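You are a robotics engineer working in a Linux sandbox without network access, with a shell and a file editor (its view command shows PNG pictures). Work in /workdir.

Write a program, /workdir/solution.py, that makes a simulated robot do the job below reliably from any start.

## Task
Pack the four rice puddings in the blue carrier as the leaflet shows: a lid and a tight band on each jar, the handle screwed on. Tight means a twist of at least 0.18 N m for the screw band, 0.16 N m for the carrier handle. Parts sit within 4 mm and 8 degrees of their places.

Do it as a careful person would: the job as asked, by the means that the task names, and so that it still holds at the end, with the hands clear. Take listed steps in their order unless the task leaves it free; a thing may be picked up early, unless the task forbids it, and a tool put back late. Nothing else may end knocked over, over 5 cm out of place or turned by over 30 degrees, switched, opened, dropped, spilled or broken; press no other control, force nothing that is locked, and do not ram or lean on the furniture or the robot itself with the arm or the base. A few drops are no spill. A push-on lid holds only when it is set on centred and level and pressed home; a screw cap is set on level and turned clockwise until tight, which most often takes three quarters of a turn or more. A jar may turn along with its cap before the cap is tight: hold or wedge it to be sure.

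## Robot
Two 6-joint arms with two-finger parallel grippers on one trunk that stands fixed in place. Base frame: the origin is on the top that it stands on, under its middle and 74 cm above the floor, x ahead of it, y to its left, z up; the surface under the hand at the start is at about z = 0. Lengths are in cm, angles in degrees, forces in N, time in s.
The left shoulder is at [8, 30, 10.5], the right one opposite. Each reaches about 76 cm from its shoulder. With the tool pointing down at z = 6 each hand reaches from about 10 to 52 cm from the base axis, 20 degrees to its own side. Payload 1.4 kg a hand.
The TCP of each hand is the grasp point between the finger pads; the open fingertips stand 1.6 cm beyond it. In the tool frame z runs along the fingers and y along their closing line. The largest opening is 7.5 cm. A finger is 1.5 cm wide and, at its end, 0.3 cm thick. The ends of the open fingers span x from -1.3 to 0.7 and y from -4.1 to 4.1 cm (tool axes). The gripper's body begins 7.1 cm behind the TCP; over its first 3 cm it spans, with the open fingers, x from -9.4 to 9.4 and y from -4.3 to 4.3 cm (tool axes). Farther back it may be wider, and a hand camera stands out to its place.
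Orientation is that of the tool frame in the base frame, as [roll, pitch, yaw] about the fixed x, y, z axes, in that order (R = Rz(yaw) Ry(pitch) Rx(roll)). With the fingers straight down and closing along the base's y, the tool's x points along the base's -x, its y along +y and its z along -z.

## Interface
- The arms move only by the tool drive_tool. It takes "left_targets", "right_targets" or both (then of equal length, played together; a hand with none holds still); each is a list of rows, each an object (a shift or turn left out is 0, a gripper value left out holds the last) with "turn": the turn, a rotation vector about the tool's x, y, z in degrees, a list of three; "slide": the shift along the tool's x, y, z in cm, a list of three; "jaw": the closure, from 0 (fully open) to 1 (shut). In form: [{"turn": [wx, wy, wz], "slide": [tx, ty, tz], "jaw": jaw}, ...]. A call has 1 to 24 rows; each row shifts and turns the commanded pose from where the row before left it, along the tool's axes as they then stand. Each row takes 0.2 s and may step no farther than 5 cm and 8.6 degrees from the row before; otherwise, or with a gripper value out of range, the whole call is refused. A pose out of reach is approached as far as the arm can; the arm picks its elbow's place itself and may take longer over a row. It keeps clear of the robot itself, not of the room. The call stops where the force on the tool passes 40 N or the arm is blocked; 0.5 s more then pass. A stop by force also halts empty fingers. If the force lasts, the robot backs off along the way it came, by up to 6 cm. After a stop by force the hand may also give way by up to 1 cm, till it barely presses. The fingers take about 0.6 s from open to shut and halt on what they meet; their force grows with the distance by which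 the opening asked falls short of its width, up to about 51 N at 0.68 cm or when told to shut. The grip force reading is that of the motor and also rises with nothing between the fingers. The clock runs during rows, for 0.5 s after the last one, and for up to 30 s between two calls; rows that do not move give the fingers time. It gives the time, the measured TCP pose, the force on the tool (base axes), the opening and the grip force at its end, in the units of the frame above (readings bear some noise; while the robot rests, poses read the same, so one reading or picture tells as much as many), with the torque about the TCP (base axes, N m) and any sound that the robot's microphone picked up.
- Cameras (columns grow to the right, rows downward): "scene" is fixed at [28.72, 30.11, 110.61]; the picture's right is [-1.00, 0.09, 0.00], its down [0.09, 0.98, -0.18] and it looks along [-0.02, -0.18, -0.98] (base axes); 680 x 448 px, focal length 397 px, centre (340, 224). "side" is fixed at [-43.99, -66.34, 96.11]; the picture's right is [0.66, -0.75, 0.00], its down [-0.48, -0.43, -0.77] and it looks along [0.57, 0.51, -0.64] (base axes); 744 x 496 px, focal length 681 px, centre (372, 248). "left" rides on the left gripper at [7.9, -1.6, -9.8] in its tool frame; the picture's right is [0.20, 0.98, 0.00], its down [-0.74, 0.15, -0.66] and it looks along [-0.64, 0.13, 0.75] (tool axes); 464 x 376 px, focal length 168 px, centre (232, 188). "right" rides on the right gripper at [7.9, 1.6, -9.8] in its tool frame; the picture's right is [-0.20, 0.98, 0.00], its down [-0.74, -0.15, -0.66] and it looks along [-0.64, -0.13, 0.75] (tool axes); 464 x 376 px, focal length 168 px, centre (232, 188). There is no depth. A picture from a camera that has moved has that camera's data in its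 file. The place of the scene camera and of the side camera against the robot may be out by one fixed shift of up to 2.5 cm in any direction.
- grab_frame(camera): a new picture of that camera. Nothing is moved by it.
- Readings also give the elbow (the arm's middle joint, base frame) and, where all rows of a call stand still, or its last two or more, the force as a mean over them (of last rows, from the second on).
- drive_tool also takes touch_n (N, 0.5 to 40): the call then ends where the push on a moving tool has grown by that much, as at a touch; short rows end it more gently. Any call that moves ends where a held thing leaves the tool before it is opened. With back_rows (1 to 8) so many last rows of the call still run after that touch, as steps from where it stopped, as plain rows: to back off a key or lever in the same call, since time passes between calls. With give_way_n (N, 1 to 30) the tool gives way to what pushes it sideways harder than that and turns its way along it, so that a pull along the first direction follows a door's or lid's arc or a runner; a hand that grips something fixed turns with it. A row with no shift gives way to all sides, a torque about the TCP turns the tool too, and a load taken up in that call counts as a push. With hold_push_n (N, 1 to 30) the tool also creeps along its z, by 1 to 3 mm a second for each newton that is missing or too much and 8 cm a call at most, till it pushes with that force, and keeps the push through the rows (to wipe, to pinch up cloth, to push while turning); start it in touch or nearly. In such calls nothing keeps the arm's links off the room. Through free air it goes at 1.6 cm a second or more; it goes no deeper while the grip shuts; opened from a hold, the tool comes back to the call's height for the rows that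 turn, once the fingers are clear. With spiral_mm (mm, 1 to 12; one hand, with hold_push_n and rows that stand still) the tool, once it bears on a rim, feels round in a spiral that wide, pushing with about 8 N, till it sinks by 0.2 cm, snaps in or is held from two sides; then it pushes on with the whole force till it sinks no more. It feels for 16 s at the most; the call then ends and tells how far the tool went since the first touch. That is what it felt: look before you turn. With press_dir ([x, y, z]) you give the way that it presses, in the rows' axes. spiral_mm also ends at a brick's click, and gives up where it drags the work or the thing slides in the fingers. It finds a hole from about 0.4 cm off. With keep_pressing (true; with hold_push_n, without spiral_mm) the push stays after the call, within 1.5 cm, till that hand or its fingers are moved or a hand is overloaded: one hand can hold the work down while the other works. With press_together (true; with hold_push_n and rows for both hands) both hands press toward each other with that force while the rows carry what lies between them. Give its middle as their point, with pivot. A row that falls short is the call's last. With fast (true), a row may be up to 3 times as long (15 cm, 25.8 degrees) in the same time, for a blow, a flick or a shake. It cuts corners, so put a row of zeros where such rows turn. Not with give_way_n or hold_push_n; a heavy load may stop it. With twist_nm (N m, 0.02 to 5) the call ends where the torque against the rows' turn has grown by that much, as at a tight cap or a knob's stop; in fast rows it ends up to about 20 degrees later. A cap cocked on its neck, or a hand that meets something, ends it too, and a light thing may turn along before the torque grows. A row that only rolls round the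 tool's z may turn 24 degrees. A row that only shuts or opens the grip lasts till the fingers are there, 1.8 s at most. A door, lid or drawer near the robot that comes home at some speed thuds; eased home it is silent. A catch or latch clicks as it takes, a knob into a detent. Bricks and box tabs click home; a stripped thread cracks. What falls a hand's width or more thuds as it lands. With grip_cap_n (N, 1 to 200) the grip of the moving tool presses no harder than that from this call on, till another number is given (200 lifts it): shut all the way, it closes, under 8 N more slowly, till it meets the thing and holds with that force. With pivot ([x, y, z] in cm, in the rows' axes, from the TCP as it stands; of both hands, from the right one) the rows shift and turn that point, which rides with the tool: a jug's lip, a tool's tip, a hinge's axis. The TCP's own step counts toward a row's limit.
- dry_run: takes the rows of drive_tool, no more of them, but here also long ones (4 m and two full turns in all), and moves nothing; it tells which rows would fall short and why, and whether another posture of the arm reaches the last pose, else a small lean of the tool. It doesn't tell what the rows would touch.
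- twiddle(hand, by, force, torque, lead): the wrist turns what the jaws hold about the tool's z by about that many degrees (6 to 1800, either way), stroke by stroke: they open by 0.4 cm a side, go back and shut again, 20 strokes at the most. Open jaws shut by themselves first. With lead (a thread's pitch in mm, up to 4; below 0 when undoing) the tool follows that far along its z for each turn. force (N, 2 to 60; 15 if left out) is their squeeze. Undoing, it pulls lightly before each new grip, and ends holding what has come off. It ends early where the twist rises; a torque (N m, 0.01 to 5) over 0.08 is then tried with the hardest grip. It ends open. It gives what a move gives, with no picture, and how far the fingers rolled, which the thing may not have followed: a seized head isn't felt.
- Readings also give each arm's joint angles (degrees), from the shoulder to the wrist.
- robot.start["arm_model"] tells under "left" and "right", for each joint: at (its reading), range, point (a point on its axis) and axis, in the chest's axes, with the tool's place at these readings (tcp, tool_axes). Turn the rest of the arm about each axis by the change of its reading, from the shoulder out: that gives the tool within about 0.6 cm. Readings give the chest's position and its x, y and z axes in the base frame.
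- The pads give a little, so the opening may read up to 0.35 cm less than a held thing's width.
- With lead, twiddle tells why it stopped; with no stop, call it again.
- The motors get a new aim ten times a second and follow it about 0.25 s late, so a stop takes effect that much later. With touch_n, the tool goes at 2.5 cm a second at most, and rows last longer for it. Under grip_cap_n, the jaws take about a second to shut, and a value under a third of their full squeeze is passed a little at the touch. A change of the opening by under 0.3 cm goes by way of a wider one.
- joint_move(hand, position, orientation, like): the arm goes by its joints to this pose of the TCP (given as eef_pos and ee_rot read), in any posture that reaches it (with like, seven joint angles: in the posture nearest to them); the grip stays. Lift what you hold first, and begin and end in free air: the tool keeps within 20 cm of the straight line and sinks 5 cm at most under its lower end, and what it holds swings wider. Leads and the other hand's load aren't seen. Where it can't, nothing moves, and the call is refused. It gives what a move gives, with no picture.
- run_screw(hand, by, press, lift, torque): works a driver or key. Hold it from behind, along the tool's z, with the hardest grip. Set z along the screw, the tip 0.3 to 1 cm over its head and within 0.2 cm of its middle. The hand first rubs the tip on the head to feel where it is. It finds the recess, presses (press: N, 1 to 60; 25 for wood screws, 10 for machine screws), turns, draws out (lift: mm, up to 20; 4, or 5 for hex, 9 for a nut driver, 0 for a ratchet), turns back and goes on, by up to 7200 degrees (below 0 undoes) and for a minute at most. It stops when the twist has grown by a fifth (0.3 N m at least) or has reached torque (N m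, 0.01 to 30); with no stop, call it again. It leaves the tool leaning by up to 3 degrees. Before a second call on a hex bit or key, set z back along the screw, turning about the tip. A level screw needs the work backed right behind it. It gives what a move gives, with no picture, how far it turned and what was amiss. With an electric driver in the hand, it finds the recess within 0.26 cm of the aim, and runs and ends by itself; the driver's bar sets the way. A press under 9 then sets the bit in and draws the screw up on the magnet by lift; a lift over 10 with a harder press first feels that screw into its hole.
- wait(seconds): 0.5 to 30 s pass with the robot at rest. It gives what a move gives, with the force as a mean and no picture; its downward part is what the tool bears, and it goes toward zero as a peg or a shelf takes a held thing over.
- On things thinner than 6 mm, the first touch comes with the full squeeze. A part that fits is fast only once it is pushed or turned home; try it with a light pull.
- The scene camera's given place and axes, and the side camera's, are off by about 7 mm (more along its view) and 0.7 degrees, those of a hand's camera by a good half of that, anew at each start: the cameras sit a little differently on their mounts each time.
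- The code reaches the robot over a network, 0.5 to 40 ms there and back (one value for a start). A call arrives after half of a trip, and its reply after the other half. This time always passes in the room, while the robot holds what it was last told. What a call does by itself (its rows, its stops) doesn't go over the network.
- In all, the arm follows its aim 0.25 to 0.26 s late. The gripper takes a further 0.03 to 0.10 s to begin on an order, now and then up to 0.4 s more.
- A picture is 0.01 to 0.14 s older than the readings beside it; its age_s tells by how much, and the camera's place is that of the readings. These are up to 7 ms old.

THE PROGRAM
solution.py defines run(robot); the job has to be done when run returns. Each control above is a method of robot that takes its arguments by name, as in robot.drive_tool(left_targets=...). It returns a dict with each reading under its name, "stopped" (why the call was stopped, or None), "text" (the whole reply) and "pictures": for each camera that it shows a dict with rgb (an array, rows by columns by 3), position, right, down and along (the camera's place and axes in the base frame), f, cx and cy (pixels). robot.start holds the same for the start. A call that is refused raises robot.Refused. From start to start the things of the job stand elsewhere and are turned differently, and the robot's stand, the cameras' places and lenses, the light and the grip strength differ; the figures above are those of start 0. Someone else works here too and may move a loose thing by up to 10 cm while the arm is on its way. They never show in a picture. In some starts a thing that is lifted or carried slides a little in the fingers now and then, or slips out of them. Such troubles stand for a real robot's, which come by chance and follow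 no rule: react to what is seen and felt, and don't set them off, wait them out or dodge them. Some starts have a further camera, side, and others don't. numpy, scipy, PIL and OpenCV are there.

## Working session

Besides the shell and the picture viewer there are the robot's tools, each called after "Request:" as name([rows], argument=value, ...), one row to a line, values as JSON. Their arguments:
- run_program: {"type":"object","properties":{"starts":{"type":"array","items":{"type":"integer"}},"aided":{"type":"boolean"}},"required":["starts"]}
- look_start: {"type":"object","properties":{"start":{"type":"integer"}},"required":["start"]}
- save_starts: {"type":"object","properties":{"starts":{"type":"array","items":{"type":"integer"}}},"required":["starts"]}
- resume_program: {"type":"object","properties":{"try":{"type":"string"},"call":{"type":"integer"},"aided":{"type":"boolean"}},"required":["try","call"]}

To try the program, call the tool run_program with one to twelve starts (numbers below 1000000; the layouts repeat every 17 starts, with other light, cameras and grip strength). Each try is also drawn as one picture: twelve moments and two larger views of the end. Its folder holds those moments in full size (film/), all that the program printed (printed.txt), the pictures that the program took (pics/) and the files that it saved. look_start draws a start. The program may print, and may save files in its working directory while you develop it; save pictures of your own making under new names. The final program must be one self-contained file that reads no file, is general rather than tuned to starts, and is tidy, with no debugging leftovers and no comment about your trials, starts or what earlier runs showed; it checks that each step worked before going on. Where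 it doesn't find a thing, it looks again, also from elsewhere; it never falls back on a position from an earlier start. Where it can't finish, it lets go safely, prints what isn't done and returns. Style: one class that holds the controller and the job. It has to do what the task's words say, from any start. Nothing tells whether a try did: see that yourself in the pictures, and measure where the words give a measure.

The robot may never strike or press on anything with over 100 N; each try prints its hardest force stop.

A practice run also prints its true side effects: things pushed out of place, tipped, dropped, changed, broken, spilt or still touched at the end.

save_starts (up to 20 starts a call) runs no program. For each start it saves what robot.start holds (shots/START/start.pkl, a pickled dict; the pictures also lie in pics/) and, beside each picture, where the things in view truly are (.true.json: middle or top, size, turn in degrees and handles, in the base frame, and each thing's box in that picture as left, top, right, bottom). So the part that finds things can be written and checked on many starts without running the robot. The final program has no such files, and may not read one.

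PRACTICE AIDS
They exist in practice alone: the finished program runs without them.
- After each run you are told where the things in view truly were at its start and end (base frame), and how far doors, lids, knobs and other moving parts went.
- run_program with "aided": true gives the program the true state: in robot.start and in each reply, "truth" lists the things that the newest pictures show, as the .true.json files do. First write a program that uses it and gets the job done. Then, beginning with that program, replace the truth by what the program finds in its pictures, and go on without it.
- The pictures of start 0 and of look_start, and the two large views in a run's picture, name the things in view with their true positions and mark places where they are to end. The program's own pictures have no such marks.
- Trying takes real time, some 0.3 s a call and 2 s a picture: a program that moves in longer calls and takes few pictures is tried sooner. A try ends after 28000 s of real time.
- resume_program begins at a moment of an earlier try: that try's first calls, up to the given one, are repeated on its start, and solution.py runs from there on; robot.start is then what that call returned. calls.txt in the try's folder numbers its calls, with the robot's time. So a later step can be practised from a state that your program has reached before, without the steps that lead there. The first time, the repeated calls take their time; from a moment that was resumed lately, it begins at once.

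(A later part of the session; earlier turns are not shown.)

Request:
run_program(starts=[1,12,10,0,5,8,11,16], aided=true)

```text
start 1: the program ran to its end; ended at 1096 s after 707 calls; force stops 0; side effects: none; picture: runs/023_start1/film.png
truly, at the start (base frame, cm): jar carrier middle [40.5, 5.9, 2.0], turned 8.0 degrees; pudding jar middle [35.6, 44.1, 4.3], turned 66.0 degrees; pudding jar lid middle [48.4, -9.5, 1.1], turned -29.0 degrees; pudding jar middle [18.2, 21.3, 3.8], turned 98.0 degrees; pudding jar lid middle [18.4, 0.1, 1.1], turned 30.0 degrees; pudding jar middle [19.9, 32.6, 4.0], turned 55.0 degrees; pudding jar lid middle [39.9, -42.5, 1.1], turned -117.0 degrees; pudding jar middle [51.4, 38.6, 4.0], turned -16.0 degrees; pudding jar lid middle [30.7, -10.4, 1.1], turned 92.0 degrees; screw band middle [46.0, -26.0, 1.8], turned 90.0 degrees; screw band middle [38.9, -12.2, 1.6], turned 172.0 degrees; screw band middle [54.4, -24.1, 0.8], turned 113.0 degrees; screw band middle [23.4, -34.9, 1.8], turned -115.0 degrees; carrier handle middle [22.2, -10.2, 6.1], turned -152.0 degrees; pudding board middle [35.6, 33.0, 0.5], turned -93.0 degrees; lid board middle [35.5, -26.0, 1.0], turned -90.0 degrees
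truly, at the end (base frame, cm): jar carrier middle [40.5, 5.9, 2.0], turned 8.0 degrees; pudding jar middle [45.7, 2.0, 4.3], turned 9.0 degrees; pudding jar lid middle [45.7, 1.9, 8.1], turned -27.0 degrees; pudding jar middle [35.3, 9.8, 4.3], turned 96.0 degrees; pudding jar lid middle [35.2, 9.8, 8.1], turned 59.0 degrees; pudding jar middle [36.5, 0.7, 4.3], turned -171.0 degrees; pudding jar lid middle [36.5, 0.7, 8.1], turned -58.0 degrees; pudding jar middle [44.3, 11.1, 4.3], turned -82.0 degrees; pudding jar lid middle [44.3, 11.1, 8.1], turned 129.0 degrees; screw band middle [45.7, 2.0, 7.4], turned -91.0 degrees; screw band middle [36.5, 0.7, 7.4], turned 43.0 degrees; screw band middle [35.3, 9.8, 7.4], turned 2.0 degrees; screw band middle [44.3, 11.1, 7.4], turned -114.0 degrees; carrier handle middle [40.5, 5.9, 8.9], turned -112.0 degrees; pudding board middle [35.6, 33.0, 0.5], turned -93.0 degrees; napkin middle [34.5, -57.9, 2.1], its own corners [[37.2, -50.3, 0.1], [42.2, -58.4, 0.1], [32.9, -69.1, 0.1], [26.0, -62.7, 0.1]], 27% lying open
Looking again: the jar is not where it was.
Looking again: the lid does not sit right.
Looking again: the band does not sit right.
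real 1231 cpu 104

start 12: the program ran to its end; ended at 1011 s after 632 calls; force stops 0; side effects: none; picture: runs/023_start12/film.png
truly, at the start (base frame, cm): jar carrier middle [39.7, 4.6, 2.0], turned -175.0 degrees; pudding jar middle [26.3, 27.4, 4.3], turned -24.0 degrees; pudding jar lid middle [31.2, -10.2, 1.1], turned 6.0 degrees; pudding jar middle [28.1, 45.1, 4.3], turned -90.0 degrees; pudding jar lid middle [15.6, 4.6, 1.1], turned 122.0 degrees; pudding jar middle [40.6, 36.2, 4.3], turned -53.0 degrees; pudding jar lid middle [16.3, -15.3, 1.1], turned -138.0 degrees; pudding jar middle [45.1, 47.1, 3.9], turned -119.0 degrees; pudding jar lid middle [28.5, -35.9, 2.1], turned -99.0 degrees; screw band middle [34.5, -26.6, 1.8], turned 91.0 degrees; screw band middle [44.2, -40.8, 1.4], turned -146.0 degrees; screw band middle [19.6, -5.7, 0.8], turned 53.0 degrees; screw band middle [41.3, -18.1, 1.8], turned 13.0 degrees; carrier handle middle [36.0, -43.7, 6.1], turned 32.0 degrees; pudding board middle [36.5, 32.2, 0.5], turned -91.0 degrees; lid board middle [35.5, -26.0, 1.0], turned -90.0 degrees
truly, at the end (base frame, cm): jar carrier middle [39.7, 4.6, 2.0], turned -175.0 degrees; pudding jar middle [34.7, 8.8, 4.3], turned -83.0 degrees; pudding jar lid middle [35.5, -0.5, 8.1], turned 16.0 degrees; pudding jar middle [35.5, -0.5, 4.3], turned -174.0 degrees; pudding jar lid middle [34.7, 8.8, 8.1], turned 152.0 degrees; pudding jar middle [43.9, 9.6, 4.3], turned -84.0 degrees; pudding jar middle [44.7, 0.5, 4.3], turned -175.0 degrees; pudding jar lid middle [44.7, 0.5, 8.1], turned -46.0 degrees; screw band middle [34.7, 8.8, 7.4], turned 35.0 degrees; screw band middle [44.7, 0.5, 7.4], turned 139.0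 degrees; screw band middle [43.9, 9.6, 7.4], turned -7.0 degrees; screw band middle [35.5, -0.5, 7.4], turned -57.0 degrees; carrier handle middle [39.7, 4.6, 8.9], turned 140.0 degrees; pudding board middle [36.5, 32.2, 0.5], turned -91.0 degrees; napkin middle [34.5, -57.9, 2.1], its own corners [[37.2, -50.3, 0.1], [42.2, -58.4, 0.1], [32.9, -69.1, 0.1], [26.0, -62.7, 0.1]], 27% lying open; lid board middle [35.5, -26.0, 1.0], turned -90.0 degrees
Looking again: the handle does not go into its place.
real 1173 cpu 51

start 10: the program ran to its end; ended at 1068 s after 662 calls; force stops 0; side effects: none; picture: runs/023_start10/film.png
truly, at the start (base frame, cm): jar carrier middle [35.2, 6.1, 2.0], turned -83.0 degrees; pudding jar middle [36.7, 27.4, 4.3], turned 161.0 degrees; pudding jar lid middle [54.8, -27.4, 1.1], turned 149.0 degrees; pudding jar middle [28.7, 45.3, 4.3], turned -107.0 degrees; pudding jar lid middle [43.5, -13.2, 2.1], turned -55.0 degrees; pudding jar middle [17.8, 9.8, 3.3], turned 73.0 degrees; pudding jar lid middle [25.6, -17.1, 2.1], turned -69.0 degrees; pudding jar middle [26.5, 30.7, 4.3], turned 47.0 degrees; pudding jar lid middle [18.5, -24.9, 1.1], turned 82.0 degrees; screw band middle [29.3, -36.6, 1.8], turned -85.0 degrees; screw band middle [46.1, -21.5, 1.8], turned 8.0 degrees; screw band middle [43.1, -33.2, 1.8], turned 78.0 degrees; screw band middle [17.4, -14.9, 0.8], turned -148.0 degrees; carrier handle middle [33.5, -43.1, 6.1], turned -155.0 degrees; lid board middle [35.5, -26.0, 1.0], turned -90.0 degrees; pudding board middle [35.7, 34.1, 0.5], turned -84.0 degrees
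truly, at the end (base frame, cm): jar carrier middle [35.1, 6.0, 2.0], turned -82.0 degrees; pudding jar middle [40.3, 2.1, 4.3], turned -171.0 degrees; pudding jar lid middle [40.3, 2.1, 8.1], turned -171.0 degrees; pudding jar middle [31.2, 0.9, 4.3], turned 100.0 degrees; pudding jar lid middle [29.9, 10.0, 8.1], turned -16.0 degrees; pudding jar middle [29.9, 10.0, 4.3], turned 10.0 degrees; pudding jar lid middle [31.2, 0.9, 8.1], turned -45.0 degrees; pudding jar middle [39.0, 11.3, 4.3], turned 99.0 degrees; pudding jar lid middle [39.1, 11.2, 8.1], turned 145.0 degrees; screw band middle [39.0, 11.3, 7.4], turned -109.0 degrees; screw band middle [31.2, 0.9, 7.4], turned -43.0 degrees; screw band middle [29.9, 10.0, 7.4], turned 37.0 degrees; screw band middle [40.3, 2.1, 7.4], turned 113.0 degrees; carrier handle middle [35.1, 6.0, 8.9], turned -83.0 degrees; pudding board middle [35.7, 34.1, 0.5], turned -84.0 degrees; napkin middle [34.5, -57.9, 2.1], its own corners [[37.2, -50.3, 0.1], [42.2, -58.4, 0.1], [32.9, -69.1, 0.1], [26.0, -62.7, 0.1]], 27% lying open
Looking again: the jar is not where it was.
Looking again: the jar does not sit right.
Looking again: the lid does not sit right.
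real 1198 cpu 126

start 0: the program ran to its end; ended at 1072 s after 681 calls; force stops 0; side effects: none; picture: runs/023_start0/film.png
truly, at the start (base frame, cm): jar carrier middle [30.3, 11.9, 2.0], turned 25.0 degrees; pudding jar middle [21.5, 51.1, 4.3], turned 44.0 degrees; pudding jar lid middle [45.8, -11.0, 2.1], turned 97.0 degrees; pudding jar middle [41.8, 41.2, 4.3], turned 89.0 degrees; pudding jar lid middle [43.7, -23.9, 2.1], turned 23.0 degrees; pudding jar middle [32.7, 53.4, 4.3], turned 130.0 degrees; pudding jar lid middle [48.0, 9.4, 1.1], turned 31.0 degrees; pudding jar middle [38.8, 31.4, 4.3], turned 103.0 degrees; pudding jar lid middle [20.6, -6.1, 1.8], turned -106.0 degrees; screw band middle [35.2, -6.1, 1.8], turned 111.0 degrees; screw band middle [53.9, -14.0, 0.8], turned -3.0 degrees; screw band middle [29.4, -23.3, 1.8], turned -87.0 degrees; screw band middle [16.1, -20.0, 0.8], turned 177.0 degrees; carrier handle middle [36.1, -38.2, 1.7], turned 2.0 degrees; pudding board middle [33.4, 43.4, 0.5], turned -112.0 degrees; lid board middle [35.5, -16.0, 1.0], turned -90.0 degrees
truly, at the end (base frame, cm): jar carrier middle [30.3, 11.8, 2.0], turned 25.0 degrees; pudding jar middle [32.6, 17.9, 4.3], turned -64.0 degrees; pudding jar lid middle [24.2, 14.2, 8.1], turned 142.0 degrees; pudding jar middle [24.2, 14.2, 4.3], turned 26.0 degrees; pudding jar lid middle [28.0, 5.7, 8.1], turned 69.0 degrees; pudding jar middle [36.4, 9.6, 4.3], turned 26.0 degrees; pudding jar lid middle [36.4, 9.6, 8.1], turned 21.0 degrees; pudding jar middle [28.0, 5.7, 4.3], turned 25.0 degrees; pudding jar lid middle [32.5, 17.9, 8.1], turned -42.0 degrees; screw band middle [28.0, 5.7, 7.4], turned 52.0 degrees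; screw band middle [36.4, 9.6, 7.4], turned -58.0 degrees; screw band middle [24.2, 14.2, 7.4], turned -130.0 degrees; screw band middle [32.6, 17.9, 7.4], turned 170.0 degrees; carrier handle middle [30.3, 11.8, 8.9], turned -165.0 degrees; napkin middle [34.4, -48.1, 2.0], its own corners [[37.2, -40.0, 0.1], [42.2, -48.4, 0.1], [32.9, -59.1, 0.1], [26.0, -52.5, 0.1]], 26% lying open; pudding board middle [33.4, 43.4, 0.5], turned -112.0 degrees
Looking again: the lid does not sit right.
Looking again: the lid is not where it was.
Looking again: the band does not sit right.
real 1201 cpu 102

start 5: the program ran to its end; ended at 1026 s after 660 calls; force stops 0; side effects: none; picture: runs/023_start5/film.png
truly, at the start (base frame, cm): jar carrier middle [41.1, 11.8, 2.0], turned 7.0 degrees; pudding jar middle [36.3, 39.5, 4.3], turned -9.0 degrees; pudding jar lid middle [29.3, -31.3, 1.1], turned -154.0 degrees; pudding jar middle [22.2, 46.9, 4.3], turned 172.0 degrees; pudding jar lid middle [37.2, -4.0, 2.1], turned 61.0 degrees; pudding jar middle [22.0, 38.9, 4.3], turned -123.0 degrees; pudding jar lid middle [15.7, 7.9, 1.1], turned 165.0 degrees; pudding jar middle [17.1, 29.7, 3.9], turned -153.0 degrees; pudding jar lid middle [21.2, -0.2, 1.1], turned 164.0 degrees; screw band middle [55.5, -13.9, 0.8], turned -117.0 degrees; screw band middle [24.9, 9.3, 0.8], turned -164.0 degrees; screw band middle [16.0, -11.7, 0.8], turned -159.0 degrees; screw band middle [34.9, -13.1, 1.8], turned 78.0 degrees; carrier handle middle [27.4, -4.3, 7.1], turned 179.0 degrees; pudding board middle [34.7, 39.0, 0.5], turned -99.0 degrees; lid board middle [35.5, -16.0, 1.0], turned -90.0 degrees
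truly, at the end (base frame, cm): jar carrier middle [41.1, 11.8, 2.0], turned 7.0 degrees; pudding jar middle [46.3, 7.8, 4.3], turned 7.0 degrees; pudding jar lid middle [46.3, 7.7, 8.1], turned -152.0 degrees; pudding jar middle [45.2, 16.9, 4.3], turned 98.0 degrees; pudding jar lid middle [45.2, 16.9, 8.1], turned 94.0 degrees; pudding jar middle [37.1, 6.7, 4.3], turned -86.0 degrees; pudding jar lid middle [37.1, 6.7, 8.1], turned -164.0 degrees; pudding jar middle [36.0, 15.8, 4.3], turned -82.0 degrees; pudding jar lid middle [35.9, 15.8, 8.1], turned -172.0 degrees; screw band middle [46.3, 7.8, 7.4], turned 100.0 degrees; screw band middle [45.2, 16.9, 7.4], turned 129.0 degrees; screw band middle [37.1, 6.7, 7.4], turned 135.0 degrees; screw band middle [36.0, 15.8, 7.4], turned 42.0 degrees; carrier handle middle [41.1, 11.8, 8.9], turned -146.0 degrees; napkin middle [34.5, -47.9, 2.1], its own corners [[37.2, -40.3, 0.1], [42.2, -48.4, 0.1], [32.9, -59.1, 0.1], [26.0, -52.7, 0.1]], 27% lying open; pudding board middle [34.7, 39.0, 0.5], turned -99.0 degrees
Looking again: the lid does not sit right.
Looking again: the band does not sit right.
Looking again: the fingers missed the band.
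real 1161 cpu 75

start 8: the program ran to its end; ended at 935 s after 587 calls; force stops 0; side effects: none; picture: runs/023_start8/film.png
truly, at the start (base frame, cm): jar carrier middle [22.8, 13.6, 2.0], turned 91.0 degrees; pudding jar middle [14.4, 32.9, 3.9], turned 106.0 degrees; pudding jar lid middle [35.5, -22.7, 2.1], turned 115.0 degrees; pudding jar middle [30.8, 33.6, 4.3], turned 148.0 degrees; pudding jar lid middle [42.6, -28.3, 2.1], turned -111.0 degrees; pudding jar middle [16.8, 52.9, 4.3], turned 101.0 degrees; pudding jar lid middle [38.3, -2.0, 1.7], turned 0.0 degrees; pudding jar middle [39.0, 22.4, 3.3], turned 144.0 degrees; pudding jar lid middle [29.6, -13.7, 2.1], turned 169.0 degrees; screw band middle [48.6, -13.5, 0.8], turned -19.0 degrees; screw band middle [37.5, 4.5, 0.8], turned 12.0 degrees; screw band middle [22.4, -30.6, 1.4], turned -180.0 degrees; screw band middle [11.6, -8.1, 0.8], turned 153.0 degrees; carrier handle middle [35.3, -37.6, 1.7], turned -180.0 degrees; pudding board middle [30.5, 42.0, 0.5], turned -90.0 degrees; lid board middle [30.5, -16.0, 1.0], turned -90.0 degrees
truly, at the end (base frame, cm): jar carrier middle [22.8, 13.6, 2.0], turned 91.0 degrees; pudding jar middle [18.1, 18.1, 4.3], turned -180.0 degrees; pudding jar lid middle [18.2, 18.1, 8.1], turned 172.0 degrees; pudding jar middle [27.2, 18.4, 4.3], turned -179.0 degrees; pudding jar lid middle [18.3, 8.9, 8.1], turned -39.0 degrees; pudding jar middle [27.4, 9.2, 4.3], turned 2.0 degrees; pudding jar lid middle [27.2, 18.4, 8.1], turned 61.0 degrees; pudding jar middle [18.3, 9.0, 4.3], turned 90.0 degrees; pudding jar lid middle [27.4, 9.2, 8.1], turned -173.0 degrees; screw band middle [18.1, 18.1, 7.4], turned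 -59.0 degrees; screw band middle [27.2, 18.4, 7.4], turned -48.0 degrees; screw band middle [18.3, 9.0, 7.4], turned -159.0 degrees; screw band middle [27.4, 9.2, 7.4], turned 14.0 degrees; carrier handle middle [22.8, 13.6, 8.9], turned 3.0 degrees; napkin middle [29.4, -48.1, 1.9], its own corners [[32.4, -39.9, 0.1], [37.3, -48.4, 0.1], [27.9, -59.1, 0.1], [21.0, -52.7, 0.1]], 27% lying open; pudding board middle [30.5, 42.0, 0.5], turned -90.0 degrees
Looking again: the band does not sit right.
real 1060 cpu 71

start 11: the program ran to its end; ended at 1020 s after 620 calls; force stops 0; side effects: none; picture: runs/023_start11/film.png
truly, at the start (base frame, cm): jar carrier middle [35.5, 3.0, 2.0], turned -90.0 degrees; pudding jar middle [20.7, 11.4, 3.3], turned -116.0 degrees; pudding jar lid middle [48.9, -13.2, 2.1], turned -19.0 degrees; pudding jar middle [29.6, 46.9, 3.9], turned 93.0 degrees; pudding jar lid middle [55.3, -24.5, 1.1], turned 129.0 degrees; pudding jar middle [18.7, 37.2, 3.8], turned 144.0 degrees; pudding jar lid middle [39.1, -13.1, 2.1], turned 66.0 degrees; pudding jar middle [30.3, 23.6, 4.3], turned 8.0 degrees; pudding jar lid middle [17.4, -9.8, 1.1], turned -64.0 degrees; screw band middle [33.2, -30.4, 1.8], turned 60.0 degrees; screw band middle [15.6, -21.8, 0.8], turned -147.0 degrees; screw band middle [30.6, -15.3, 1.8], turned 88.0 degrees; screw band middle [24.2, -36.5, 1.8], turned -53.0 degrees; carrier handle middle [41.3, -47.1, 1.7], turned 4.0 degrees; pudding board middle [35.5, 32.0, 0.5], turned -90.0 degrees; lid board middle [35.5, -26.0, 1.0], turned -90.0 degrees
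truly, at the end (base frame, cm): jar carrier middle [35.5, 3.0, 2.0], turned -90.0 degrees; pudding jar middle [30.9, 7.6, 4.3], turned -89.0 degrees; pudding jar lid middle [40.2, 7.6, 8.1], turned 12.0 degrees; pudding jar middle [40.1, 7.7, 4.3], turned 91.0 degrees; pudding jar lid middle [31.0, 7.5, 8.1], turned 166.0 degrees; pudding jar middle [30.9, -1.6, 4.3], turned 90.0 degrees; pudding jar lid middle [40.1, -1.5, 8.1], turned 67.0 degrees; pudding jar middle [40.1, -1.6, 4.3], turned -91.0 degrees; pudding jar lid middle [30.9, -1.6, 8.1], turned -78.0 degrees; screw band middle [40.1, -1.6, 7.4], turned -79.0 degrees; screw band middle [40.1, 7.7, 7.4], turned -154.0 degrees; screw band middle [30.9, -1.6, 7.4], turned 8.0 degrees; screw band middle [30.9, 7.6, 7.4], turned -114.0 degrees; carrier handle middle [35.5, 3.0, 8.9], turned -141.0 degrees; pudding board middle [35.5, 32.0, 0.5], turned -90.0 degrees; lid board middle [35.5, -26.0, 1.0], turned -90.0 degrees
Looking again: the jar does not sit right.
Looking again: the lid does not sit right.
real 1145 cpu 116

start 16: the program ran to its end; ended at 958 s after 606 calls; force stops 0; side effects: none; picture: runs/023_start16/film.png
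truly, at the start (base frame, cm): jar carrier middle [19.7, 0.6, 2.0], turned -176.0 degrees; pudding jar middle [45.3, 29.2, 4.3], turned 137.0 degrees; pudding jar lid middle [43.5, -13.8, 2.1], turned -84.0 degrees; pudding jar middle [19.7, 22.7, 3.8], turned -105.0 degrees; pudding jar lid middle [47.9, 14.9, 1.1], turned -76.0 degrees; pudding jar middle [31.9, 33.0, 4.3], turned 38.0 degrees; pudding jar lid middle [17.5, -22.5, 1.1], turned 140.0 degrees; pudding jar middle [38.9, 43.5, 4.3], turned 125.0 degrees; pudding jar lid middle [33.2, -17.7, 2.1], turned -146.0 degrees; screw band middle [54.4, -24.1, 0.8], turned 78.0 degrees; screw band middle [33.2, -42.9, 0.8], turned -129.0 degrees; screw band middle [28.1, -27.6, 1.8], turned 45.0 degrees; screw band middle [42.7, -33.2, 1.8], turned -16.0 degrees; carrier handle middle [35.4, -30.1, 7.1], turned 0.0 degrees; pudding board middle [36.3, 35.2, 0.5], turned -91.0 degrees; lid board middle [35.5, -26.0, 1.0], turned -90.0 degrees
truly, at the end (base frame, cm): jar carrier middle [19.7, 0.6, 2.0], turned -176.0 degrees; pudding jar middle [23.9, 5.4, 4.3], turned 94.0 degrees; pudding jar lid middle [14.8, 4.9, 8.1], turned -27.0 degrees; pudding jar middle [14.8, 4.9, 4.3], turned -85.0 degrees; pudding jar lid middle [24.5, -3.7, 8.1], turned -129.0 degrees; pudding jar middle [15.3, -4.4, 4.3], turned -86.0 degrees; pudding jar lid middle [15.3, -4.3, 8.1], turned -108.0 degrees; pudding jar middle [24.5, -3.7, 4.3], turned 3.0 degrees; pudding jar lid middle [23.9, 5.4, 8.1], turned -108.0 degrees; screw band middle [23.9, 5.4, 7.4], turned 19.0 degrees; screw band middle [14.8, 4.9, 7.4], turned -88.0 degrees; screw band middle [15.3, -4.4, 7.4], turned 38.0 degrees; screw band middle [24.5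, -3.7, 7.4], turned -85.0 degrees; carrier handle middle [19.7, 0.6, 8.9], turned 67.0 degrees; pudding board middle [36.3, 35.2, 0.5], turned -91.0 degrees; napkin middle [34.5, -57.9, 2.1], its own corners [[37.2, -50.3, 0.1], [42.2, -58.4, 0.1], [32.9, -69.1, 0.1], [26.0, -62.7, 0.1]], 27% lying open
Looking again: the lid does not sit right.
Looking again: the band does not sit right.
real 1088 cpu 85
```

```bash
cd /workdir && cat mk.sh && ls && wc -l src/*
```

```text
#!/bin/bash
cd /workdir; if [ "$1" = final ]; then cat src/*.py > solution.py; else cat src/*.py tail.py > solution.py; fi; python -m py_compile solution.py
__pycache__
calfit.py
calmodel.py
dev.py
e1.py
e2.py
e3.py
e4.py
e5.py
ed.py
exp5.py
exp6.py
fake.py
fall
final_019.py
holds.pkl
kin.py
lg.sh
lids.pkl
mk.sh
o.pkl
o1.txt
o2.txt
off11.py
off3.py
old
pics
pool.pkl
puts.pkl
runs
seats0.pkl
seats1.pkl
shots
sm.py
solution.py
src
src_014
src_015
src_017
src_019
src_ctx3
start0
t1.py
t10.py
t11.py
t12.py
t13.py
t14.py
t15.py
t16.py
t17.py
t18.py
t19.py
t2.py
t20.py
t21.py
t22.py
t23.py
t24.py
t25.py
t26.py
t27.py
t28.py
t3.py
t30.py
t31.py
t32.py
t33.py
t34.py
t35.py
t36.py
t37.py
t38.py
t39.py
t4.py
t40.py
t41.py
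t42.py
t43.py
t44.py
t45.py
t46.py
t47.py
t48.py
t49.py
t5.py
t50.py
t51.py
t52.py
t53.py
t54.py
t55.py
t56.py
t57.py
t58.py
t59.py
t6.py
t60.py
t61.py
t62.py
t63.py
t64.py
t65.py
t66.py
t67.py
t7.py
t8.py
t9.py
tail.py
truth.py
v
xcore.py
  189 src/a_kin.py
   54 src/b_view.py
  120 src/c_fit.py
  170 src/d_kinds.py
  112 src/e_cal.py
  240 src/f_find.py
  250 src/g_plan.py
  559 src/h_job.py
 1694 total
```

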